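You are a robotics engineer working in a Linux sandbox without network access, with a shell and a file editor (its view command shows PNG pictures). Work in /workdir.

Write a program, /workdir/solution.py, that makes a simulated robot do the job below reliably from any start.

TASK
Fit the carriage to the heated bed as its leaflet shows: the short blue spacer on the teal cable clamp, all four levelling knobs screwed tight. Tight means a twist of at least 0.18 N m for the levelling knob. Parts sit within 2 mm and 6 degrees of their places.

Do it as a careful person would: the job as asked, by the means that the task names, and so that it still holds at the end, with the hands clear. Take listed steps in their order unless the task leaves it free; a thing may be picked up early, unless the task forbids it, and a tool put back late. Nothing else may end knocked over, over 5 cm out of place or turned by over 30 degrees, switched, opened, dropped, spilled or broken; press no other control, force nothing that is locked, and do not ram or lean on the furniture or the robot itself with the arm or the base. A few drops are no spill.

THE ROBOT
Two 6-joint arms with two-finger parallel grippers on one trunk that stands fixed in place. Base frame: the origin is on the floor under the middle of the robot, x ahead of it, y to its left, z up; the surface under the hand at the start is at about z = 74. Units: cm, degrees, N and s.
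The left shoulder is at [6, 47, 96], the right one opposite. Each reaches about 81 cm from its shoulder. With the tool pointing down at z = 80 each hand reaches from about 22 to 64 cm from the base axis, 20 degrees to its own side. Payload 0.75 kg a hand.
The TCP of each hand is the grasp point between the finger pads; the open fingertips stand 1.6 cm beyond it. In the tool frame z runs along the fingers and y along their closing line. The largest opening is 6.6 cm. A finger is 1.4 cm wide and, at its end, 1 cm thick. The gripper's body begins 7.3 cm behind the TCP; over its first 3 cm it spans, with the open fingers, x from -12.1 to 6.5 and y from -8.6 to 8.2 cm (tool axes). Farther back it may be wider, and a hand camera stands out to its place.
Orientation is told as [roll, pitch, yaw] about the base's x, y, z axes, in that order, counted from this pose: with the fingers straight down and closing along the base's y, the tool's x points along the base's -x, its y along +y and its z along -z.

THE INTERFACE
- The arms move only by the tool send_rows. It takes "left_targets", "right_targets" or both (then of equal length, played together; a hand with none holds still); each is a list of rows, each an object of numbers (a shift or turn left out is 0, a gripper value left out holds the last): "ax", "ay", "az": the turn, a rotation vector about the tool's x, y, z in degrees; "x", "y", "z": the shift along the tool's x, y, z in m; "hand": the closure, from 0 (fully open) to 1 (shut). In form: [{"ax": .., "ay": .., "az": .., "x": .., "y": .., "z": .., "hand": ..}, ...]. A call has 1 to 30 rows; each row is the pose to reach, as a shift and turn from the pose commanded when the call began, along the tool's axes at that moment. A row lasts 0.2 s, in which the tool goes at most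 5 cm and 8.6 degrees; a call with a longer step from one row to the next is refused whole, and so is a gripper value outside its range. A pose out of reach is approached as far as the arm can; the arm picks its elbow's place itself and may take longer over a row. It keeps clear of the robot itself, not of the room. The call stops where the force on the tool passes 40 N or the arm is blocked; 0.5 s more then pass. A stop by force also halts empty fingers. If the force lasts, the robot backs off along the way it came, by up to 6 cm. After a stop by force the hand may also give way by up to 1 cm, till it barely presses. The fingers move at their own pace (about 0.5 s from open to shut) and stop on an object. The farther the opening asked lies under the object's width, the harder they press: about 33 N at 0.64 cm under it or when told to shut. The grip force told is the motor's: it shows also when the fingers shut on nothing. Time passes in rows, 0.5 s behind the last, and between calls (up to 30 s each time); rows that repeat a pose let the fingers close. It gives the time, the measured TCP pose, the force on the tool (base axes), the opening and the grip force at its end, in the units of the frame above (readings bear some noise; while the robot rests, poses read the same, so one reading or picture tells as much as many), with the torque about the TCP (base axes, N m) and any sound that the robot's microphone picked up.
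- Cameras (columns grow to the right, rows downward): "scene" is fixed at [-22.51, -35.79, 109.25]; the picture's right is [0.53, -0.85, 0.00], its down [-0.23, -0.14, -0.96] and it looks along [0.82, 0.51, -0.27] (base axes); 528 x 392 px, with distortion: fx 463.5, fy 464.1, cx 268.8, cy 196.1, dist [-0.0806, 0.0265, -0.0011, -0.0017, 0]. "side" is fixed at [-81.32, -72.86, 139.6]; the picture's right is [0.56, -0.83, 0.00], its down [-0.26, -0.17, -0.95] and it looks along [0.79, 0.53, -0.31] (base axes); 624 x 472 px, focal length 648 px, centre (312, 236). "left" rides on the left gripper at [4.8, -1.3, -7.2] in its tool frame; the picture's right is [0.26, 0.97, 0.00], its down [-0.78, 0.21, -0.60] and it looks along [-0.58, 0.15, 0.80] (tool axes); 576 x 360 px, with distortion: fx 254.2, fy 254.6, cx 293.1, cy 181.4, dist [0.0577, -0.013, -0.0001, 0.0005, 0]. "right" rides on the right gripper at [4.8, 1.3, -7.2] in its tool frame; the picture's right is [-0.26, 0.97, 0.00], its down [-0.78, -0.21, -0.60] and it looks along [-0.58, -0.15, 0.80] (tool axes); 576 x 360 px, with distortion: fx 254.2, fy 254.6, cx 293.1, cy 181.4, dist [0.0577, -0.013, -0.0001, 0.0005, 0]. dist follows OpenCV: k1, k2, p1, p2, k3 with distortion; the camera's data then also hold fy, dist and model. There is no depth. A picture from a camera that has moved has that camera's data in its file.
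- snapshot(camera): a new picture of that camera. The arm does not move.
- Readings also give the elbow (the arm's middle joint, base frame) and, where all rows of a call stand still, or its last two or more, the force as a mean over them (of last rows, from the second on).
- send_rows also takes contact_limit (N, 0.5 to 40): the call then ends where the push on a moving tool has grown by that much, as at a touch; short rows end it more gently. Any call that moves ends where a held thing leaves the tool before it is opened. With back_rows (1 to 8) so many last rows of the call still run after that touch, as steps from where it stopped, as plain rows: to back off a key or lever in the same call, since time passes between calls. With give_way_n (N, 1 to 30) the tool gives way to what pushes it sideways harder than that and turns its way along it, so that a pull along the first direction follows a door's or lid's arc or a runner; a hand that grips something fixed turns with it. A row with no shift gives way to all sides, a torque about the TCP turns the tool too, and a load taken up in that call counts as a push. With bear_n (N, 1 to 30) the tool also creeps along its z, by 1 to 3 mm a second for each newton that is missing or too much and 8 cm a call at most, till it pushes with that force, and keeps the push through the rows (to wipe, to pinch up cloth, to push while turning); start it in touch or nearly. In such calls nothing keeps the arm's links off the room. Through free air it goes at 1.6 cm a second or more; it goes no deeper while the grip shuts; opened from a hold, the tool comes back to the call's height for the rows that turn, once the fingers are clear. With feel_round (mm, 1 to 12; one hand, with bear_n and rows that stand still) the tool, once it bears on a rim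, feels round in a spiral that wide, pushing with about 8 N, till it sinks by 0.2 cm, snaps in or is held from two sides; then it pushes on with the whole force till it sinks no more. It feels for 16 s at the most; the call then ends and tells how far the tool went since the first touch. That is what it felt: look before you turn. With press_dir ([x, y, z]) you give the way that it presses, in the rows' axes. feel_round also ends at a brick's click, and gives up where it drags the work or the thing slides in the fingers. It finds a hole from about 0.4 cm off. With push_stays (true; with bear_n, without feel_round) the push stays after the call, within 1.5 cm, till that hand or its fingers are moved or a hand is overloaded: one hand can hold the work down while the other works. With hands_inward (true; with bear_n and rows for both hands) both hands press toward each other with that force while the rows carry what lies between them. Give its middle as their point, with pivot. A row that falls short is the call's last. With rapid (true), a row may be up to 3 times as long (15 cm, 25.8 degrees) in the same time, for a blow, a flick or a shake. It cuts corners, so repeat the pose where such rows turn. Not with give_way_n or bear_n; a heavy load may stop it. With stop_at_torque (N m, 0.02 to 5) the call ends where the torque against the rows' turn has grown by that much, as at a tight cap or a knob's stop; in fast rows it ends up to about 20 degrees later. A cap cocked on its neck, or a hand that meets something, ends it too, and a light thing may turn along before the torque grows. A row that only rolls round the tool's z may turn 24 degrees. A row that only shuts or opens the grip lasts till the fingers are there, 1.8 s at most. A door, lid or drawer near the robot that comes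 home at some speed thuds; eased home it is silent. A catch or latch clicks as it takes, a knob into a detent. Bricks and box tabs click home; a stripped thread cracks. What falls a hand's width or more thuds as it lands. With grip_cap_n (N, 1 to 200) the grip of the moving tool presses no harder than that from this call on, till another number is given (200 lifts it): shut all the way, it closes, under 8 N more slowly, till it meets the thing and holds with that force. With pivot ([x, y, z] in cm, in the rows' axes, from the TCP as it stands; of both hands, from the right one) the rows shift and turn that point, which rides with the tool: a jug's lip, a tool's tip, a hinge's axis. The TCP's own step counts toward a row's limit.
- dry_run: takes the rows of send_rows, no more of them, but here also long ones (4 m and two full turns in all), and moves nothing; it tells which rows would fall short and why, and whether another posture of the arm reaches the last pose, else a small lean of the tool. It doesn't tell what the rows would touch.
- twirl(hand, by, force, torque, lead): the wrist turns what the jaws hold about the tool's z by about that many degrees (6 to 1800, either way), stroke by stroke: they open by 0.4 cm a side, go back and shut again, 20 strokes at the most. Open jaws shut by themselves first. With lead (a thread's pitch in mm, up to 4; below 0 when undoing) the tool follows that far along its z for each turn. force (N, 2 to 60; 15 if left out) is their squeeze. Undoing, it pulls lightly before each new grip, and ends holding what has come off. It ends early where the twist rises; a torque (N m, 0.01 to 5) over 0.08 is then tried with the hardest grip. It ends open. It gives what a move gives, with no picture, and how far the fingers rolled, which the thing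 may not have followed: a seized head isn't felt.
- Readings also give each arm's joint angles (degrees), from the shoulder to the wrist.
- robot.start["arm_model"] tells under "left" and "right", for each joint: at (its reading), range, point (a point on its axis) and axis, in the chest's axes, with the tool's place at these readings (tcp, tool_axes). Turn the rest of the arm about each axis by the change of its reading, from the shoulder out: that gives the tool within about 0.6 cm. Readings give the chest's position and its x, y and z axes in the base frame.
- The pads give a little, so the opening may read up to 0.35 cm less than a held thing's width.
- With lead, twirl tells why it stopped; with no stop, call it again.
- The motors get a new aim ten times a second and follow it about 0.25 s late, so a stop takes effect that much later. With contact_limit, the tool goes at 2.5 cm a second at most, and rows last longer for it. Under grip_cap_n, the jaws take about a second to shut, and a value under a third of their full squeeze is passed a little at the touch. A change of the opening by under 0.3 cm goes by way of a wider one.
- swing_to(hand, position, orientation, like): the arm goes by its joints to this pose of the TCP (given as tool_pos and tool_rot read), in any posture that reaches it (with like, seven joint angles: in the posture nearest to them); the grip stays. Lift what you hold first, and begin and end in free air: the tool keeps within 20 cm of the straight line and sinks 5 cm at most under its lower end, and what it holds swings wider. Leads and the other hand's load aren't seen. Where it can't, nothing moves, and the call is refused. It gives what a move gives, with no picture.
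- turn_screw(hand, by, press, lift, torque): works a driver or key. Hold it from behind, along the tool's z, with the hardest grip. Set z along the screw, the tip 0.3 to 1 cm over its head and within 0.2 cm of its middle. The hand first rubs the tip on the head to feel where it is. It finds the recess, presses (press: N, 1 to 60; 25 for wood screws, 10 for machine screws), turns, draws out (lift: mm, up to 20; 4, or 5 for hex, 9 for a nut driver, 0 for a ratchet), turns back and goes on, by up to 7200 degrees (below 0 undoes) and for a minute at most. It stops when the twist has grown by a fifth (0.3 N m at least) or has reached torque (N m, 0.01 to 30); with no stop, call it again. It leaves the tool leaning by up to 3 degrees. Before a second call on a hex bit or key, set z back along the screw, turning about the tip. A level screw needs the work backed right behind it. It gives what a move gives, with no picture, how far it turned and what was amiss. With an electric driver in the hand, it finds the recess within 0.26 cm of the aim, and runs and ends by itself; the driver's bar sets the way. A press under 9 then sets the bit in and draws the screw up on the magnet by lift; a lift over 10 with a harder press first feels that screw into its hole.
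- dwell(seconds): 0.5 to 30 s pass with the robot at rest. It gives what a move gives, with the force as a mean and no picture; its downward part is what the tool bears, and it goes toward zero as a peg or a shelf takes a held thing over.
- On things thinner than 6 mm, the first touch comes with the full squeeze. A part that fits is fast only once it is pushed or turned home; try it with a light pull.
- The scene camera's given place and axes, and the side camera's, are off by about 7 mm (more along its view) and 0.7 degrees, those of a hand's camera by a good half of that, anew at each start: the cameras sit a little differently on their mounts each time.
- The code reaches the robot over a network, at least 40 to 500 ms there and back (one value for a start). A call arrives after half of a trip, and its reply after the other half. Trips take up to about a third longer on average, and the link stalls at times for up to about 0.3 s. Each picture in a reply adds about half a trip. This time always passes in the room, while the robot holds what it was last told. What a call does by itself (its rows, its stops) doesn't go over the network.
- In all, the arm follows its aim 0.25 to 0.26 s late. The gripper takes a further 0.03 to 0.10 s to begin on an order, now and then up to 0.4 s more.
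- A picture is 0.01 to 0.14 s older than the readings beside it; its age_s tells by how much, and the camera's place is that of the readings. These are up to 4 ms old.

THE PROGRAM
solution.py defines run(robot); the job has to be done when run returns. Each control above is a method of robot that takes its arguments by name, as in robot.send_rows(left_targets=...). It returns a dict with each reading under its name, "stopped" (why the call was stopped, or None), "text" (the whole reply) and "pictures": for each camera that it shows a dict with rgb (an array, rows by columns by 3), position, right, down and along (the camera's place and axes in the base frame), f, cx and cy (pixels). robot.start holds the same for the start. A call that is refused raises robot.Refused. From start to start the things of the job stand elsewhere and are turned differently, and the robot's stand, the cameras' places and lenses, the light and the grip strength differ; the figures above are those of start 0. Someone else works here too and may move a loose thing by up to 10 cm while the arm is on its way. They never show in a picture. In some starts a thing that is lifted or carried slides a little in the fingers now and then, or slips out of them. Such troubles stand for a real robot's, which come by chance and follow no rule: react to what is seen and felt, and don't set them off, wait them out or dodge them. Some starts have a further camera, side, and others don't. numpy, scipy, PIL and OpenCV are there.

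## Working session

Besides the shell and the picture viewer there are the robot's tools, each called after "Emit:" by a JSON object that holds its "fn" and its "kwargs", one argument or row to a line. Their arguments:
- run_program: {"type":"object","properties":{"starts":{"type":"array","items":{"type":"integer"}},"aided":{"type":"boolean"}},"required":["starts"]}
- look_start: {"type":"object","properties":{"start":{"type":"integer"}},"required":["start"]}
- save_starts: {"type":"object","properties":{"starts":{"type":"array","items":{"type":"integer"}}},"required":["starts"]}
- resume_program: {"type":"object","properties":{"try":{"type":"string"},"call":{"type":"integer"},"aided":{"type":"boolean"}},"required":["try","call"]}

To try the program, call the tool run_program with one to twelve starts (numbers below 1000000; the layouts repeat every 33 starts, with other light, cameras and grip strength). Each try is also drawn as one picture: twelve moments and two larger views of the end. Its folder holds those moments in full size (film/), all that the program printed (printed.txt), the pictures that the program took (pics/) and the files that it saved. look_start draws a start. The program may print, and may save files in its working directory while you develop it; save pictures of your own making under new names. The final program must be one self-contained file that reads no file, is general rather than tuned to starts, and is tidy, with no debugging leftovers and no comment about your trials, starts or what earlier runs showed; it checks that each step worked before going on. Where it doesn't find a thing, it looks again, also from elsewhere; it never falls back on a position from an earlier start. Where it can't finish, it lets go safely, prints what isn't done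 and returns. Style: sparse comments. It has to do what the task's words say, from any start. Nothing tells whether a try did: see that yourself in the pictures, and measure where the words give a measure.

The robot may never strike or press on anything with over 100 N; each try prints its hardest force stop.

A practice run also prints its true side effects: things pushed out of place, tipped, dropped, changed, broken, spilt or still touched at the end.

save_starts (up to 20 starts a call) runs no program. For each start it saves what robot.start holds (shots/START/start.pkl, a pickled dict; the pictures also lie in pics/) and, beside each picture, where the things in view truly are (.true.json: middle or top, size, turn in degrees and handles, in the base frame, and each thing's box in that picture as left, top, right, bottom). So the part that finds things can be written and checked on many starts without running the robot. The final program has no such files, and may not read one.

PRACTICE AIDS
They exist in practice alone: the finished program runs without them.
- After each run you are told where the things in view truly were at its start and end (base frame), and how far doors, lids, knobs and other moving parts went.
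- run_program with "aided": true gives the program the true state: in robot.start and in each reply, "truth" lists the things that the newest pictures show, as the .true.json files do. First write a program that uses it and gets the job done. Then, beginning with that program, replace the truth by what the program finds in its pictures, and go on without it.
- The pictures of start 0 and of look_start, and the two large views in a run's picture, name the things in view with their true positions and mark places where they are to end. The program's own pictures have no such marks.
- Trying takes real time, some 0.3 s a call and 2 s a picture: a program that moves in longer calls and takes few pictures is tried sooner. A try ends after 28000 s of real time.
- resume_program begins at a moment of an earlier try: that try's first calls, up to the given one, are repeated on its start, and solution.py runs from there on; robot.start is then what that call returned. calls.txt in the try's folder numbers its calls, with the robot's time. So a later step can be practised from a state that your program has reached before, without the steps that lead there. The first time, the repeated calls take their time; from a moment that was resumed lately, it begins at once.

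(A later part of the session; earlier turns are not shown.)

Emit:
{"fn": "run_program", "kwargs": {
  "starts": [3003,3004,3006,3009,3012,3015,3018,3021,3025,3028,3033,3035],
  "aided": false
}}

```text
start 3003: the program ran to its end; ended at 1578 s after 676 calls; force stops 0; side effects: none; picture: runs/042_start3003/film.png
truly, at the start (base frame, cm): tall spacer middle [64.5, 18.8, 75.7], turned 18.0 degrees; tall spacer middle [59.0, 7.3, 75.7], turned 90.0 degrees; tall spacer middle [52.0, 18.9, 75.7], turned 91.0 degrees; short spacer middle [55.0, 29.6, 75.4], turned -34.0 degrees; bed carriage middle [40.6, -15.4, 76.7], turned 117.0 degrees; levelling knob middle [48.8, 38.3, 75.5], turned 53.0 degrees; levelling knob middle [57.0, 35.1, 75.5], turned -139.0 degrees; levelling knob middle [70.0, 32.5, 74.8], turned -86.0 degrees; levelling knob middle [36.2, 35.1, 75.5], turned -125.0 degrees; heated bed middle [46.9, 5.5, 76.5], turned -90.0 degrees; heated bed kit board middle [49.0, 5.5, 74.9], turned -90.0 degrees
truly, at the end (base frame, cm): tall spacer middle [52.4, -1.9, 76.2], turned 11.0 degrees; tall spacer middle [40.5, -1.5, 76.2], turned 8.0 degrees; tall spacer middle [41.0, 12.8, 76.2], turned -67.0 degrees; short spacer middle [52.9, 12.4, 76.5], turned -126.0 degrees; bed carriage middle [46.7, 5.5, 78.2], turned 88.0 degrees; levelling knob middle [52.9, 12.4, 78.2], turned 177.0 degrees; levelling knob middle [40.4, -1.6, 78.2], turned 7.0 degrees; levelling knob middle [52.4, -1.9, 78.2], turned -102.0 degrees; levelling knob middle [40.9, 12.8, 78.2], turned 23.0 degrees; heated bed middle [47.1, 5.4, 76.5], turned -92.0 degrees; heated bed kit board middle [49.2, 5.4, 74.9], turned -90.0 degrees
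Trying again: the tall spacer is no longer there.
The carriage is fitted and all four knobs are tight.

start 3004: the program ran to its end; ended at 1527 s after 716 calls; force stops 0; side effects: none; picture: runs/042_start3004/film.png
truly, at the start (base frame, cm): tall spacer middle [26.1, 26.7, 74.8], turned -89.0 degrees; tall spacer middle [53.7, -2.4, 75.7], turned -128.0 degrees; tall spacer middle [57.1, -5.4, 75.7], turned -86.0 degrees; short spacer middle [50.6, 23.9, 75.4], turned -66.0 degrees; bed carriage middle [42.6, -30.8, 76.3], turned 157.0 degrees; levelling knob middle [40.7, 17.6, 75.5], turned -63.0 degrees; levelling knob middle [42.8, 30.6, 75.5], turned 179.0 degrees; levelling knob middle [27.0, 17.7, 74.9], turned -167.0 degrees; levelling knob middle [58.4, 5.6, 75.5], turned 16.0 degrees; heated bed middle [41.9, 0.5, 76.5], turned -90.0 degrees; heated bed kit board middle [44.0, 0.5, 74.9], turned -90.0 degrees; heated bed leaflet middle [77.0, 8.6, 87.3], turned -85.0 degrees
truly, at the end (base frame, cm): tall spacer middle [35.9, 7.9, 76.2], turned 119.0 degrees; tall spacer middle [47.9, -6.5, 76.2], turned 170.0 degrees; tall spacer middle [35.8, -6.5, 76.2], turned 157.0 degrees; short spacer middle [47.8, 7.9, 76.5], turned -148.0 degrees; bed carriage middle [41.8, 0.8, 78.2], turned -90.0 degrees; levelling knob middle [47.9, 7.9, 78.2], turned 55.0 degrees; levelling knob middle [35.8, -6.5, 78.2], turned -94.0 degrees; levelling knob middle [35.9, 7.9, 78.2], turned 91.0 degrees; levelling knob middle [47.8, -6.5, 78.2], turned 179.0 degrees; heated bed middle [42.3, 0.7, 76.5], turned -90.0 degrees; heated bed kit board middle [44.2, 0.5, 74.9], turned -90.0 degrees
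The carriage is fitted and all four knobs are tight.

start 3006: the program ran to its end; ended at 1586 s after 720 calls; force stops 0; side effects: none; picture: runs/042_start3006/film.png
truly, at the start (base frame, cm): tall spacer middle [43.5, 26.0, 75.7], turned 142.0 degrees; tall spacer middle [56.5, 6.3, 75.7], turned 132.0 degrees; tall spacer middle [56.5, -1.4, 75.7], turned -109.0 degrees; short spacer middle [52.0, 31.3, 75.4], turned 50.0 degrees; bed carriage middle [35.0, -18.4, 76.6], turned -115.0 degrees; levelling knob middle [59.7, 28.6, 75.5], turned -76.0 degrees; levelling knob middle [27.1, 22.6, 74.9], turned -120.0 degrees; levelling knob middle [54.6, 22.4, 75.5], turned 168.0 degrees; levelling knob middle [33.5, 22.2, 75.5], turned -11.0 degrees; heated bed middle [41.9, 5.5, 76.5], turned -90.0 degrees; heated bed kit board middle [44.0, 5.5, 74.9], turned -90.0 degrees; heated bed leaflet middle [78.2, 3.4, 87.3], turned -96.0 degrees
truly, at the end (base frame, cm): tall spacer middle [35.8, 12.9, 76.2], turned -26.0 degrees; tall spacer middle [35.3, -1.4, 76.2], turned 44.0 degrees; tall spacer middle [47.4, -1.9, 76.2], turned 178.0 degrees; short spacer middle [47.7, 12.6, 76.5], turned -163.0 degrees; bed carriage middle [41.5, 5.5, 78.2], turned 88.0 degrees; levelling knob middle [47.3, -1.8, 78.2], turned 84.0 degrees; levelling knob middle [35.8, 12.9, 78.2], turned 105.0 degrees; levelling knob middle [35.3, -1.5, 78.2], turned -52.0 degrees; levelling knob middle [47.8, 12.6, 78.2], turned 83.0 degrees; heated bed middle [41.9, 5.5, 76.5], turned -92.0 degrees; heated bed kit board middle [44.2, 5.4, 74.9], turned -90.0 degrees
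Trying again: the tall spacer is no longer there.
Trying again: the levelling knob wasn't caught (0.00 cm).
The carriage is fitted and all four knobs are tight.

start 3009: the program ran to its end; ended at 487 s after 231 calls; force stops 0; side effects: none; picture: runs/042_start3009/film.png
truly, at the start (base frame, cm): tall spacer middle [41.1, 23.7, 75.7], turned 60.0 degrees; tall spacer middle [36.6, 27.4, 75.7], turned 8.0 degrees; tall spacer middle [29.2, 7.6, 75.7], turned -162.0 degrees; short spacer middle [39.2, 35.7, 75.4], turned 83.0 degrees; bed carriage middle [50.8, -22.7, 76.6], turned 6.0 degrees; levelling knob middle [56.4, 5.2, 75.5], turned 70.0 degrees; levelling knob middle [58.6, 18.2, 75.5], turned -150.0 degrees; levelling knob middle [43.0, 30.7, 75.5], turned -23.0 degrees; levelling knob middle [60.8, 26.6, 75.2], turned -5.0 degrees; heated bed middle [41.9, 5.5, 76.5], turned -90.0 degrees; heated bed kit board middle [44.0, 5.5, 74.9], turned -90.0 degrees
truly, at the end (base frame, cm): tall spacer middle [49.4, 19.0, 75.7], turned 52.0 degrees; tall spacer middle [35.5, 12.7, 76.2], turned -152.0 degrees; tall spacer middle [35.7, -1.7, 78.4], turned 111.0 degrees; short spacer middle [39.2, 35.7, 75.4], turned 83.0 degrees; bed carriage middle [50.8, -22.7, 76.6], turned 6.0 degrees; levelling knob middle [56.4, 5.2, 75.5], turned 70.0 degrees; levelling knob middle [58.6, 18.2, 75.5], turned -150.0 degrees; levelling knob middle [43.0, 30.7, 75.5], turned -23.0 degrees; levelling knob middle [60.8, 26.6, 75.2], turned -5.0 degrees; heated bed middle [41.9, 5.5, 76.5], turned -90.0 degrees; heated bed kit board middle [44.0, 5.5, 74.9], turned -90.0 degrees
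Trying again: a tall spacer isn't in its place.
Trying again: the tall spacer is no longer there.
Trying again: the tall spacer is no longer there.
Trying again: a pose is out of the left arm's reach.
Trying again: the tall spacer is no longer there.
Trying again: the tall spacer is no longer there.
Trying again: the tall spacer is no longer there.
Trying again: the tall spacer is no longer there.
Trying again: the tall spacer is no longer there.
Trying again: the tall spacer is no longer there.
Trying again: the tall spacer is no longer there.
Stopped: the tall spacer is no longer there.
Not fitted: tall spacer, tall spacer, short spacer, carriage, levelling knob, levelling knob, levelling knob, levelling knob.

start 3012: the program ran to its end; ended at 1558 s after 678 calls; force stops 0; side effects: none; picture: runs/042_start3012/film.png
truly, at the start (base frame, cm): tall spacer middle [34.7, 11.7, 75.7], turned 169.0 degrees; tall spacer middle [54.4, 5.5, 75.7], turned 27.0 degrees; tall spacer middle [52.2, 18.6, 75.7], turned -179.0 degrees; short spacer middle [26.5, 33.6, 74.6], turned -177.0 degrees; bed carriage middle [40.6, -24.7, 76.8], turned 21.0 degrees; levelling knob middle [55.2, 31.4, 75.5], turned 31.0 degrees; levelling knob middle [46.8, 25.8, 75.5], turned -92.0 degrees; levelling knob middle [36.6, 33.3, 75.5], turned 127.0 degrees; levelling knob middle [67.2, 26.9, 74.8], turned -172.0 degrees; heated bed middle [41.9, 0.5, 76.5], turned -90.0 degrees; heated bed kit board middle [44.0, 0.5, 74.9], turned -90.0 degrees
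truly, at the end (base frame, cm): tall spacer middle [35.9, 7.3, 76.2], turned -15.0 degrees; tall spacer middle [48.2, -7.0, 76.2], turned -6.0 degrees; tall spacer middle [36.2, -7.1, 76.2], turned 51.0 degrees; short spacer middle [48.0, 7.5, 76.5], turned 11.0 degrees; bed carriage middle [42.1, 0.1, 78.2], turned -89.0 degrees; levelling knob middle [36.2, -7.1, 78.2], turned 120.0 degrees; levelling knob middle [36.0, 7.3, 78.2], turned 53.0 degrees; levelling knob middle [48.0, 7.5, 78.2], turned -118.0 degrees; levelling knob middle [48.2, -6.9, 78.2], turned -52.0 degrees; heated bed middle [42.5, 0.2, 76.5], turned -89.0 degrees; heated bed kit board middle [44.2, 0.5, 74.9], turned -90.0 degrees
Trying again: the tall spacer is no longer there.
The carriage is fitted and all four knobs are tight.

start 3015: the program ran to its end; ended at 1355 s after 648 calls; force stops 0; side effects: none; picture: runs/042_start3015/film.png
truly, at the start (base frame, cm): tall spacer middle [61.8, 8.4, 74.9], turned -14.0 degrees; tall spacer middle [48.6, 32.6, 75.7], turned 146.0 degrees; tall spacer middle [39.4, 19.0, 75.7], turned 159.0 degrees; short spacer middle [54.4, 33.5, 75.4], turned -38.0 degrees; bed carriage middle [39.6, -23.1, 76.9], turned 29.0 degrees; levelling knob middle [27.2, 8.4, 75.2], turned -90.0 degrees; levelling knob middle [28.5, -1.9, 75.5], turned 29.0 degrees; levelling knob middle [32.3, 30.4, 75.5], turned -26.0 degrees; levelling knob middle [56.1, 25.0, 75.5], turned 109.0 degrees; heated bed middle [41.9, 0.5, 76.5], turned -90.0 degrees; heated bed kit board middle [44.0, 0.5, 74.9], turned -90.0 degrees
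truly, at the end (base frame, cm): tall spacer middle [48.2, -7.0, 76.2], turned -59.0 degrees; tall spacer middle [36.2, -6.9, 76.2], turned 5.0 degrees; tall spacer middle [36.3, 7.5, 76.2], turned -9.0 degrees; short spacer middle [48.3, 7.5, 76.5], turned -129.0 degrees; bed carriage middle [42.3, 0.2, 78.2], turned -91.0 degrees; levelling knob middle [36.3, 7.5, 78.2], turned 157.0 degrees; levelling knob middle [36.2, -6.9, 78.2], turned -153.0 degrees; levelling knob middle [48.3, 7.4, 78.2], turned 78.0 degrees; levelling knob middle [48.2, -7.0, 78.2], turned 133.0 degrees; heated bed middle [42.7, 0.2, 76.5], turned -90.0 degrees; heated bed kit board middle [44.2, 0.5, 74.9], turned -90.0 degrees
The carriage is fitted and all four knobs are tight.

start 3018: the program ran to its end; ended at 1651 s after 700 calls; force stops 0; side effects: none; picture: runs/042_start3018/film.png
truly, at the start (base frame, cm): tall spacer middle [29.2, 0.6, 75.7], turned -18.0 degrees; tall spacer middle [32.1, 33.0, 75.7], turned -176.0 degrees; tall spacer middle [28.2, 11.3, 75.7], turned 7.0 degrees; short spacer middle [39.2, 23.9, 75.4], turned -50.0 degrees; bed carriage middle [43.6, -25.3, 76.3], turned 179.0 degrees; levelling knob middle [59.9, 3.5, 75.5], turned -105.0 degrees; levelling knob middle [33.1, 39.2, 75.5], turned 134.0 degrees; levelling knob middle [58.5, 10.3, 75.5], turned 25.0 degrees; levelling knob middle [53.8, 31.6, 75.5], turned -155.0 degrees; heated bed middle [41.9, 5.5, 76.5], turned -90.0 degrees; heated bed kit board middle [44.0, 5.5, 74.9], turned -90.0 degrees
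truly, at the end (base frame, cm): tall spacer middle [36.3, 13.2, 76.2], turned 90.0 degrees; tall spacer middle [47.8, -1.5, 76.2], turned -153.0 degrees; tall spacer middle [35.9, -1.2, 76.2], turned -71.0 degrees; short spacer middle [48.2, 12.8, 76.5], turned 93.0 degrees; bed carriage middle [42.0, 5.8, 78.2], turned 88.0 degrees; levelling knob middle [47.9, -1.5, 78.2], turned 57.0 degrees; levelling knob middle [36.2, 13.2, 78.2], turned -81.0 degrees; levelling knob middle [35.9, -1.2, 78.2], turned -124.0 degrees; levelling knob middle [48.2, 12.8, 78.2], turned -46.0 degrees; heated bed middle [42.5, 5.8, 76.5], turned -91.0 degrees; heated bed kit board middle [44.2, 5.3, 74.9], turned -90.0 degrees
Trying again: the tall spacer is no longer there.
Trying again: the short spacer is no longer there.
The carriage is fitted and all four knobs are tight.

start 3021: the program ran to its end; ended at 277 s after 153 calls; force stops 0; side effects: none; picture: runs/042_start3021/film.png
truly, at the start (base frame, cm): tall spacer middle [52.5, 29.7, 75.7], turned -167.0 degrees; tall spacer middle [66.2, 27.1, 74.9], turned -129.0 degrees; tall spacer middle [30.9, 24.3, 74.9], turned 71.0 degrees; short spacer middle [40.6, 21.4, 75.4], turned -66.0 degrees; bed carriage middle [45.8, -29.5, 76.4], turned 32.0 degrees; levelling knob middle [34.9, 16.8, 75.5], turned 27.0 degrees; levelling knob middle [47.2, 31.1, 75.5], turned 177.0 degrees; levelling knob middle [46.8, 19.8, 75.5], turned 39.0 degrees; levelling knob middle [60.4, 5.7, 75.5], turned -126.0 degrees; heated bed middle [46.9, 0.5, 76.5], turned -90.0 degrees; heated bed kit board middle [49.0, 0.5, 74.9], turned -90.0 degrees
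truly, at the end (base frame, cm): tall spacer middle [52.5, 29.7, 75.7], turned -167.0 degrees; tall spacer middle [66.2, 27.1, 74.9], turned -129.0 degrees; tall spacer middle [40.6, 7.4, 78.5], turned 167.0 degrees; short spacer middle [40.6, 21.4, 75.4], turned -66.0 degrees; bed carriage middle [45.8, -29.5, 76.4], turned 32.0 degrees; levelling knob middle [34.9, 16.8, 75.5], turned 27.0 degrees; levelling knob middle [47.2, 31.1, 75.5], turned 177.0 degrees; levelling knob middle [46.8, 19.8, 75.5], turned 39.0 degrees; levelling knob middle [60.4, 5.7, 75.5], turned -126.0 degrees; heated bed middle [46.9, 0.5, 76.5], turned -90.0 degrees; heated bed kit board middle [49.0, 0.5, 74.9], turned -90.0 degrees
Trying again: a tall spacer isn't in its place.
Trying again: the tall spacer is no longer there.
Trying again: the tall spacer is no longer there.
Trying again: the tall spacer is no longer there.
Trying again: the tall spacer is no longer there.
Trying again: the tall spacer is no longer there.
Trying again: the tall spacer is no longer there.
Stopped: the tall spacer is no longer there.
Not fitted: tall spacer, tall spacer, tall spacer, short spacer, carriage, levelling knob, levelling knob, levelling knob, levelling knob.

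start 3025: the program ran to its end; ended at 1438 s after 678 calls; force stops 0; side effects: none; picture: runs/042_start3025/film.png
truly, at the start (base frame, cm): tall spacer middle [55.2, 13.9, 75.7], turned -171.0 degrees; tall spacer middle [54.6, 24.4, 75.7], turned 101.0 degrees; tall spacer middle [29.6, 33.8, 75.7], turned -160.0 degrees; short spacer middle [26.5, 19.7, 74.6], turned -103.0 degrees; bed carriage middle [50.9, -21.9, 76.5], turned -77.0 degrees; levelling knob middle [27.3, 1.1, 75.2], turned 101.0 degrees; levelling knob middle [28.6, 13.5, 75.5], turned 90.0 degrees; levelling knob middle [57.8, -2.1, 75.5], turned 169.0 degrees; levelling knob middle [42.8, 35.3, 75.5], turned -23.0 degrees; heated bed middle [41.9, 5.5, 76.5], turned -90.0 degrees; heated bed kit board middle [44.0, 5.5, 74.9], turned -90.0 degrees
truly, at the end (base frame, cm): tall spacer middle [36.0, 12.8, 76.2], turned -62.0 degrees; tall spacer middle [35.8, -1.5, 76.2], turned -100.0 degrees; tall spacer middle [47.8, -1.8, 76.2], turned -75.0 degrees; short spacer middle [48.1, 12.6, 76.5], turned -75.0 degrees; bed carriage middle [41.9, 5.5, 78.2], turned -91.0 degrees; levelling knob middle [48.1, 12.6, 78.2], turned -39.0 degrees; levelling knob middle [36.1, 12.8, 78.2], turned 145.0 degrees; levelling knob middle [47.8, -1.8, 78.2], turned -107.0 degrees; levelling knob middle [35.8, -1.6, 78.2], turned 46.0 degrees; heated bed middle [42.3, 5.5, 76.5], turned -91.0 degrees; heated bed kit board middle [44.2, 5.4, 74.9], turned -90.0 degrees
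The carriage is fitted and all four knobs are tight.

start 3028: the program ran to its end; ended at 794 s after 476 calls; force stops 0; side effects: none; picture: runs/042_start3028/film.png
truly, at the start (base frame, cm): tall spacer middle [38.2, 14.5, 75.7], turned -139.0 degrees; tall spacer middle [57.3, 12.6, 75.7], turned -72.0 degrees; tall spacer middle [44.7, 26.8, 75.7], turned -25.0 degrees; short spacer middle [43.7, 33.7, 75.4], turned 70.0 degrees; bed carriage middle [38.5, -22.2, 76.9], turned -113.0 degrees; levelling knob middle [27.3, 17.8, 75.2], turned 129.0 degrees; levelling knob middle [35.3, 23.6, 75.5], turned 59.0 degrees; levelling knob middle [53.6, 32.8, 75.5], turned -57.0 degrees; levelling knob middle [56.5, 1.5, 75.5], turned -26.0 degrees; heated bed middle [41.9, 0.5, 76.5], turned -90.0 degrees; heated bed kit board middle [44.0, 0.5, 74.9], turned -90.0 degrees
truly, at the end (base frame, cm): tall spacer middle [35.5, 7.7, 76.2], turned 52.0 degrees; tall spacer middle [35.5, -6.7, 76.2], turned -124.0 degrees; tall spacer middle [47.5, -6.7, 76.2], turned 49.0 degrees; short spacer middle [43.7, 33.7, 75.4], turned 70.0 degrees; bed carriage middle [38.5, -22.2, 76.9], turned -113.0 degrees; levelling knob middle [27.3, 17.8, 75.2], turned 129.0 degrees; levelling knob middle [35.3, 23.6, 75.5], turned 59.0 degrees; levelling knob middle [53.6, 32.8, 75.5], turned -57.0 degrees; levelling knob middle [56.5, 1.5, 75.5], turned -26.0 degrees; heated bed middle [41.9, 0.5, 76.5], turned -90.0 degrees; heated bed kit board middle [44.0, 0.5, 74.9], turned -90.0 degrees
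Trying again: the tall spacer is no longer there.
Trying again: what looked like a tall spacer isn't one.
Trying again: what looked like a tall spacer isn't one.
Trying again: the short spacer is no longer there.
Trying again: the short spacer is no longer there.
Trying again: the short spacer is no longer there.
Trying again: the short spacer is no longer there.
Trying again: the short spacer is no longer there.
Trying again: the short spacer is no longer there.
Trying again: the short spacer is no longer there.
Stopped: the short spacer is no longer there.
Not fitted: short spacer, carriage, levelling knob, levelling knob, levelling knob, levelling knob.

start 3033: the program ran to its end; ended at 1452 s after 682 calls; force stops 0; side effects: none; picture: runs/042_start3033/film.png
truly, at the start (base frame, cm): tall spacer middle [55.2, -4.6, 75.7], turned -150.0 degrees; tall spacer middle [47.1, 23.6, 75.7], turned 2.0 degrees; tall spacer middle [58.6, 2.8, 75.7], turned -93.0 degrees; short spacer middle [55.5, 7.2, 75.4], turned -10.0 degrees; bed carriage middle [44.5, -21.0, 76.7], turned 136.0 degrees; levelling knob middle [27.2, 0.3, 75.2], turned -132.0 degrees; levelling knob middle [52.3, 36.1, 75.5], turned -62.0 degrees; levelling knob middle [45.7, 18.8, 75.5], turned 25.0 degrees; levelling knob middle [42.1, 32.4, 75.5], turned -104.0 degrees; heated bed middle [41.9, 5.5, 76.5], turned -90.0 degrees; heated bed kit board middle [44.0, 5.5, 74.9], turned -90.0 degrees; heated bed leaflet middle [78.0, 6.7, 87.3], turned -86.0 degrees
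truly, at the end (base frame, cm): tall spacer middle [47.1, -1.8, 76.2], turned 176.0 degrees; tall spacer middle [35.7, 13.0, 76.2], turned -154.0 degrees; tall spacer middle [35.1, -1.3, 76.2], turned 180.0 degrees; short spacer middle [47.6, 12.6, 76.5], turned 58.0 degrees; bed carriage middle [41.3, 5.6, 78.2], turned -92.0 degrees; levelling knob middle [47.6, 12.6, 78.2], turned 85.0 degrees; levelling knob middle [47.1, -1.8, 78.2], turned 16.0 degrees; levelling knob middle [35.6, 13.0, 78.2], turned 170.0 degrees; levelling knob middle [35.1, -1.4, 78.2], turned 32.0 degrees; heated bed middle [41.8, 5.6, 76.5], turned -92.0 degrees; heated bed kit board middle [44.1, 5.4, 74.9], turned -90.0 degrees
The carriage is fitted and all four knobs are tight.

start 3035: the program ran to its end; ended at 1487 s after 672 calls; force stops 0; side effects: none; picture: runs/042_start3035/film.png
truly, at the start (base frame, cm): tall spacer middle [56.9, 4.9, 75.7], turned -170.0 degrees; tall spacer middle [35.4, 27.7, 75.7], turned 177.0 degrees; tall spacer middle [42.7, 32.5, 75.7], turned -120.0 degrees; short spacer middle [51.3, 30.0, 75.4], turned -166.0 degrees; bed carriage middle [53.7, -24.6, 76.6], turned -95.0 degrees; levelling knob middle [31.0, -15.3, 75.5], turned -12.0 degrees; levelling knob middle [54.4, 18.3, 75.5], turned -114.0 degrees; levelling knob middle [57.2, -1.2, 75.5], turned -105.0 degrees; levelling knob middle [31.7, 22.1, 75.5], turned 159.0 degrees; heated bed middle [41.9, 0.5, 76.5], turned -90.0 degrees; heated bed kit board middle [44.0, 0.5, 74.9], turned -90.0 degrees
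truly, at the end (base frame, cm): tall spacer middle [46.9, -8.5, 76.2], turned 171.0 degrees; tall spacer middle [34.8, 5.8, 76.2], turned 18.0 degrees; tall spacer middle [34.9, -8.6, 76.2], turned 101.0 degrees; short spacer middle [46.8, 5.8, 76.5], turned 116.0 degrees; bed carriage middle [40.8, -1.4, 78.2], turned -90.0 degrees; levelling knob middle [34.9, -8.6, 78.2], turned 177.0 degrees; levelling knob middle [46.8, 5.9, 78.2], turned -17.0 degrees; levelling knob middle [46.9, -8.5, 78.2], turned -98.0 degrees; levelling knob middle [34.8, 5.8, 78.2], turned -51.0 degrees; heated bed middle [41.2, -1.4, 76.5], turned -90.0 degrees; heated bed kit board middle [44.6, 0.5, 74.9], turned -89.0 degrees
The carriage is fitted and all four knobs are tight.
```

```bash
cd /workdir; ls runs | tail -20; wc -l src/*; cat runs/042_start3009/printed.txt; echo ------; cat runs/042_start3021/printed.txt; echo -----; cat runs/042_start3028/printed.txt; ls runs/042_start3009/pics | wc -l
```

```text
038_start2028
039_start1055
039_start2022
039_start2028
040_start2022
041_start2014
041_start2022
041_start2041
042_start3003
042_start3004
042_start3006
042_start3009
042_start3012
042_start3015
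042_start3018
042_start3021
042_start3025
042_start3028
042_start3033
042_start3035
  106 src/a_geom.py
  191 src/b_view.py
  129 src/c_models.py
  259 src/c_parts.py
  299 src/d_arm.py
  152 src/e_rig.py
   88 src/f_room.py
  267 src/g_job.py
  522 src/h_job.py
   16 src/i_run.py
 2029 total
Trying again: a tall spacer isn't in its place.
Trying again: the tall spacer is no longer there.
Trying again: the tall spacer is no longer there.
Trying again: a pose is out of the left arm's reach.
Trying again: the tall spacer is no longer there.
Trying again: the tall spacer is no longer there.
Trying again: the tall spacer is no longer there.
Trying again: the tall spacer is no longer there.
Trying again: the tall spacer is no longer there.
Trying again: the tall spacer is no longer there.
Trying again: the tall spacer is no longer there.
Stopped: the tall spacer is no longer there.
Not fitted: tall spacer, tall spacer, short spacer, carriage, levelling knob, levelling knob, levelling knob, levelling knob.
------
Trying again: a tall spacer isn't in its place.
Trying again: the tall spacer is no longer there.
Trying again: the tall spacer is no longer there.
Trying again: the tall spacer is no longer there.
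Trying again: the tall spacer is no longer there.
Trying again: the tall spacer is no longer there.
Trying again: the tall spacer is no longer there.
Stopped: the tall spacer is no longer there.
Not fitted: tall spacer, tall spacer, tall spacer, short spacer, carriage, levelling knob, levelling knob, levelling knob, levelling knob.
-----
Trying again: the tall spacer is no longer there.
Trying again: what looked like a tall spacer isn't one.
Trying again: what looked like a tall spacer isn't one.
Trying again: the short spacer is no longer there.
Trying again: the short spacer is no longer there.
Trying again: the short spacer is no longer there.
Trying again: the short spacer is no longer there.
Trying again: the short spacer is no longer there.
Trying again: the short spacer is no longer there.
Trying again: the short spacer is no longer there.
Stopped: the short spacer is no longer there.
Not fitted: short spacer, carriage, levelling knob, levelling knob, levelling knob, levelling knob.
164
```

```bash
cd /workdir; cat src/g_job.py
```

```text
# ---------------------------------------------------------------- looking

STAGE = np.array([-4.9, 0, 0])
HOVER = 0.45
TABLE_MIDDLE = np.array([44, 3, PLATE_HEIGHT])
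OVERVIEWS = ((50, 10, 21), (0, 10, 20), (-50, 10, 21), (0, 18, 26), (-90, 12, 24), (90, 12, 24))
PICK_REACH, WORK_REACH = 59.6, 58.8
ON_SCREWS = pose((DECK + BLOCK[2]) * UP)
LOOKOUTS = [(-9, 27), (4, 30), (16, 26), (14, 6), (-11, 7), (-11, -7), (14, -8), (3, -26)]
MORE_LOOKOUTS = [(26, 26), (-4, 38), (12, 38), (-14, 20), (0, 15), (0, 0), (0, -15), (-8, -32), (14, -32)]


def of(kind, things):
    return [thing for thing in things if thing.kind is kind]


class Bench:
    """What is known of the things on the table, and the moves that keep clear of them."""

    def __init__(self, robot):
        self.rig = Rig(robot)
        self.home = None
        self.loose, self.fitted = [], []  # in the base frame; in the bed's frame
        self.mirages = []  # places where a likely patch proved to be no part
        self.surveyed = False
        self.held = None  # in the working tool's frame
        self.origin = None  # the held thing as it lay, and the tool's pose on it
        self.pending = None  # a part that may have reached its seat
        self.working = self.rig.right

    def blocks(self, but=None):
        parts = [b for t in self.loose if t is not but for b in t.kind.blocks(t.pose)]
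        parts += [b for t in self.fitted if t is not but for b in t.kind.blocks(self.rig.bed @ t.pose)]
        depth = carry(inverse(self.home), but.place)[0] if but in self.loose else 0
        return furniture(self.home, depth) + bed_blocks(self.rig.bed) + parts

    def park(self, arm):
        place = np.array([32, np.copysign(34, arm.chain.shoulder[1]), 99])
        goal = upright(place, heading(TABLE_MIDDLE - place))
        if self.home is None:
            arm.move(goal, step=4, rest=0)
        else:
            self.travel(arm, goal, rest=0)

    def use(self, arm):
        if self.working is not arm:
            self.park(self.working)
        self.working = arm

    def travel(self, arm, goal, gap=None, rest=2):
        """Goes up, across and down, at the lowest height that is clear."""
        points = gripper_points(arm.gap if gap is None else max(gap, arm.gap))
        if self.held:
            points = np.concatenate([points] + [carry(self.held.pose, hull) for hull in self.held.kind.hulls])
        blocks, ways = self.blocks(), []
        for height in self.rig.bed[2, 3] + np.array([7.5, 10, 13, 17, 23]):
            vias = [arm.raised(T, max(0, height - T[2, 3])) for T in (arm.tool, goal)]
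            try:
                start = arm.route(vias[:1], 2)[-1]
                poses = np.array([arm.chain.forward(q) for q in arm.path(start, vias[1], 1.5)])
            except Trouble:
                continue
            ways.append((min(clearance(poses, points, blocks).min(), 2.5), -height, vias))
            if ways[-1][0] == 2.5:
                break
        if not ways:
            raise Trouble(f"the {arm.side} arm has no way there")
        vias = max(ways, key=lambda way: way[:2])[2]
        if max(w[0] for w in ways) < 2.5: note("travel room", float(max(w[0] for w in ways)), vias[0][2, 3], vias[1][2, 3])  #D
        arm.move(*vias, goal, step=2.5 if self.held else 3.5, gap=gap, rest=rest)

    def snap(self, arm, search=False):
        """A picture, which also brings the held thing and the rig up to date."""
        view = arm.snap()
        if self.held:
            self.refit_held(view)
        self.rig.model = ASSEMBLED if of(CARRIAGE, self.fitted) else BARE
        clear = self.masked(view)
        view.on_bed = self.rig.refine(clear) or search and self.rig.locate(clear)
        view.camera = clear.camera
        return view

    def masked(self, view):
        """A picture without the held thing and the round parts that are fitted."""
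        view = copy.copy(view)
        if self.held:
            view.hide(view.arm.hand @ self.held.pose, self.held.kind.hulls)
        for thing in self.fitted:
            if thing.kind is not CARRIAGE:
                view.hide(inverse(view.camera) @ self.rig.bed @ thing.pose, thing.kind.hulls)
        return view

    def sight(self, arm):
        """Whether the bed is seen from here; tries again in case the arm was still settling."""
        if self.snap(arm).on_bed:
            return True
        note("sight first", self.rig.fit.hits, self.rig.fit.strays, self.rig.fit.count)  #D
        arm.rest()
        return self.snap(arm).on_bed

    def refit_held(self, view):
        kind, best = self.held.kind, None
        for x, z, lean in ((0, 0, 0), (0, 0.5, 0), (0.5, 0.3, 0), (-0.5, 0.3, 0), (0, 0.2, 20), (0, 0.2, -20)):
            guess = pose(self.held.place * (1, 0, 1) + (x, 0, z), turn((0, 1, 0), lean) @ self.held.pose[:3, :3])
            fit = kind.fit(view, view.arm.hand, guess, kind.PLAY)
            best = fit if best is None or fit.share > best.share else best
            if best.share > 0.78:
                break
        self.held.fit = best  #D
        if not view.arm.holds(kind) or best.share < 0.35:
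            note("held lost", view.gap, best.hits, best.share)  #D
            raise Trouble(f"the {kind.name} isn't in the hand")
        self.held.pose = kind.squared(best.pose)

    def look(self, arm, target, aside, back, height, search=False):
        self.use(arm)
        goal = arm.viewpoint(target, aside, back, height)
        while clearance(goal[None], gripper_points(FULL_GAP), self.blocks())[0] < 1.5 and height < 25:
            height += 1.5
            goal = arm.viewpoint(target, aside, back, height)
        self.travel(arm, goal, gap=FULL_GAP)
        view = self.snap(arm, search)
        self.notice(view)
        return view

    def nearer(self, point):
        return min(self.rig.arms, key=lambda arm: norm(point - arm.chain.shoulder))

    def find_bed(self, arm):
        self.use(arm)
        for aside, back, height in ((0, 9, 14),) + OVERVIEWS:
            self.travel(arm, arm.viewpoint(self.rig.bed[:3, 3], aside, back, height))
            if self.snap(arm, search=True).on_bed:
                return
        raise Trouble("the heated bed was lost from sight")

    def first_views(self, arm):
        """Pictures from high over the table, till they show the fingers and the bed."""
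        arm.move(arm.viewpoint(TABLE_MIDDLE + (0, np.copysign(30, arm.chain.shoulder[1]), 0), 0, 10, 20), gap=FULL_GAP)
        views, adjusted = [arm.snap()], False
        for aside, back, height in OVERVIEWS:
            arm.move(arm.viewpoint(TABLE_MIDDLE, aside, back, height), gap=FULL_GAP)
            views.append(arm.snap())
            adjusted = adjusted or len(views) > 3 and self.rig.adjust_camera(arm, views)
            if adjusted and any(self.rig.locate(view) for view in views):
                return views
        raise Trouble("the heated bed wasn't found")

    def calibrate(self):
        views, rig = [], self.rig
        for arm in rig.arms:
            arm.reset()
        for arm in rig.arms:
            self.use(arm)
            views += self.first_views(arm)
            self.home = rig.bed
            for aside, back, height in ((-60, 9, 12), (0, 8, 10), (60, 9, 12)):
                views.append(self.look(arm, rig.bed[:3, 3], aside, back, height))
                note("cal", arm.side, views[-1].on_bed, rig.fit.hits, rig.fit.share)  #D
        if rig.relearn(views) < 7:
            raise Trouble("the bed wasn't seen well enough to work from")
        self.home, self.loose = rig.bed, []
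        for view in views:
            view.camera = view.arm.camera(view.q)
            self.notice(view)
        note("calibrated", rig.bed, rig.left.errors, rig.right.errors, truth("heated bed", rig.bed[:3, 3]))  #D

    def plausible(self, kind, point):
        x, y, _ = carry(inverse(self.home), point)
        on_bed = carry(inverse(self.rig.bed), point)
        taken = [t.place for t in of(kind, self.fitted)] + [np.zeros(3)] * (kind is TALL)
        return (-18 < x < (33 if y > 19 else 22.5) and abs(y) < 46
                and all(norm((on_bed - place)[:2]) > 1.2 + kind.radius * any(place) for place in taken)
                and all(norm(point - place) > 1.5 for place in self.mirages))

    def resting(self, view, uv):
        """Where parts seen at these pixels would lie: on the fitted carriage, or else on the board."""
        low, high = (view.on_level(uv, self.rig.bed[2, 3] + z) for z in (0.2, DECK + KNOB.height / 2))
        on_deck = carriage_cover(1.0)(carry(inverse(self.rig.bed), high)[:, :2]) & bool(of(CARRIAGE, self.fitted))
        return np.where(on_deck[:, None], high, low)

    def notice(self, view):
        """Brings the list of loose round parts into line with a picture."""
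        view, eye = self.masked(view), view.camera[:3, 3]

        def agree(spot, thing):
            ray = unit(spot - eye)
            level_miss = (spot + ray * (thing.place[2] - spot[2]) / ray[2] - thing.place)[:2]
            return norm(level_miss) < 1.2 + 0.4 * thing.kind.radius + 0.02 * norm(spot - eye)

        for kind in (k for k in (TALL, SHORT, KNOB) if len(of(k, self.fitted)) < COUNTS[k]):
            spots = [p for p in kind.spots(view, lambda uv: self.resting(view, uv)) if norm(p - eye) < 48]
            for thing in of(kind, self.loose):
                in_view = view.sees(view.pixels(carry(thing.pose, kind.hulls[0] * 1.5))).all()
                if in_view and norm(thing.place - eye) < thing.range + 6 and not any(agree(p, thing) for p in spots):
                    self.loose.remove(thing)
            for spot in spots:
                near = [t for t in of(kind, self.loose) if agree(spot, t)]
                whole = view.sees(view.pixels(spot + kind.hulls[0])).all()
                if not near and self.plausible(kind, spot):
                    near = [Thing(kind, pose(spot))]
                    self.loose += near
                for thing in near[:1]:
                    if norm(spot - eye) + 15 * (not whole) < thing.range:
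                        thing.pose, thing.range = pose(spot), norm(spot - eye) + 15 * (not whole)

    def notice_carriage(self, view):
        around = view.on_level([view.centre * (1, 0.7)], self.home[2, 3] + 1.2)[0]
        fits = [CARRIAGE.fit(view, inverse(view.camera), shifted(guess, BLOCK[2] * UP), spread([1, 1, 0.6], 5))
                for guess in CARRIAGE.guesses(view, around)]
        fit = max(fits, key=lambda f: f.hits * f.share)
        note("carriage?", fit.pose, fit.hits, fit.share, truth("carriage", fit.pose[:3, 3]))  #D
        if fit.hits > 50 and fit.share > 0.62:
            self.loose = [t for t in self.loose if t.kind is not CARRIAGE] + [Thing(CARRIAGE, fit.pose)]

    def missing(self, kind):
        return COUNTS[kind] - len(of(kind, self.loose + self.fitted))

    def survey(self, lookouts, wanted=None):
        """Looks over the table; with `wanted`, only till such a part is found."""
        targets = carry(self.home, [(x, y, 0) for x, y in lookouts])
        for target in sorted(targets, key=lambda p: self.nearer(p) is not self.working):
            view = self.look(self.nearer(target), target, 0, 10, 17)
            if self.missing(CARRIAGE) > 0 and (wanted is CARRIAGE or target[1] < self.home[1, 3] - 20):
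                self.notice_carriage(view)
            if of(wanted, self.loose):
                break
        self.surveyed = True
        for t in self.loose: note("  loose", t.kind.name, t.place - self.home[:3, 3], t.range)  #D

    def inspect(self, arm, thing):
        """Finds out from two close pictures how a thing lies."""
        kind = thing.kind
        back, height = (7, 11) if kind is CARRIAGE else (5.5, 6.5)
        views = [self.masked(self.look(arm, thing.place, aside, back, height)) for aside in (45, -45)]
        if thing not in self.loose:
            raise Trouble(f"the {kind.name} is no longer there")
        if kind is CARRIAGE:
            guesses = [thing.pose]
        else:
            guesses = [pose(sighted(kind, views, thing.place), R) for R in kind.postures()]
        results = []
        for guess in guesses:
            first = kind.fit(views[0], inverse(views[0].camera), guess, spread(0.3, [10, 10, 3]))
            second = kind.fit(views[1], inverse(views[1].camera), first.pose, first.doubt + spread(0.15, 2))
            results.append(((first.share + second.share) / 2, second))
        share, fit = max(results, key=lambda result: result[0])
        note("inspect", kind.name, fit.pose, np.array([r[0] for r in results]), truth(kind.name, thing.place))  #D
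        if share < 0.5:
            self.loose.remove(thing)
            self.mirages.append(thing.place)
            raise Trouble(f"what looked like a {kind.name} isn't one")
        thing.pose, thing.range = kind.settled(fit.pose), 0


def sighted(kind, views, place):
    """Where the lines of sight to a part's patches meet."""
    weight, pull = 0.02 * np.eye(3), 0.02 * place
    for view in views:
        for spot in sorted(kind.spots(view, lambda uv: view.on_level(uv, place[2])), key=lambda p: norm(p - place))[:1]:
            if norm(spot - place) < 2.5:
                ray = unit(spot - view.camera[:3, 3])
                across = np.eye(3) - np.outer(ray, ray)
                weight, pull = weight + across, pull + across @ spot
    return np.linalg.solve(weight, pull)
```

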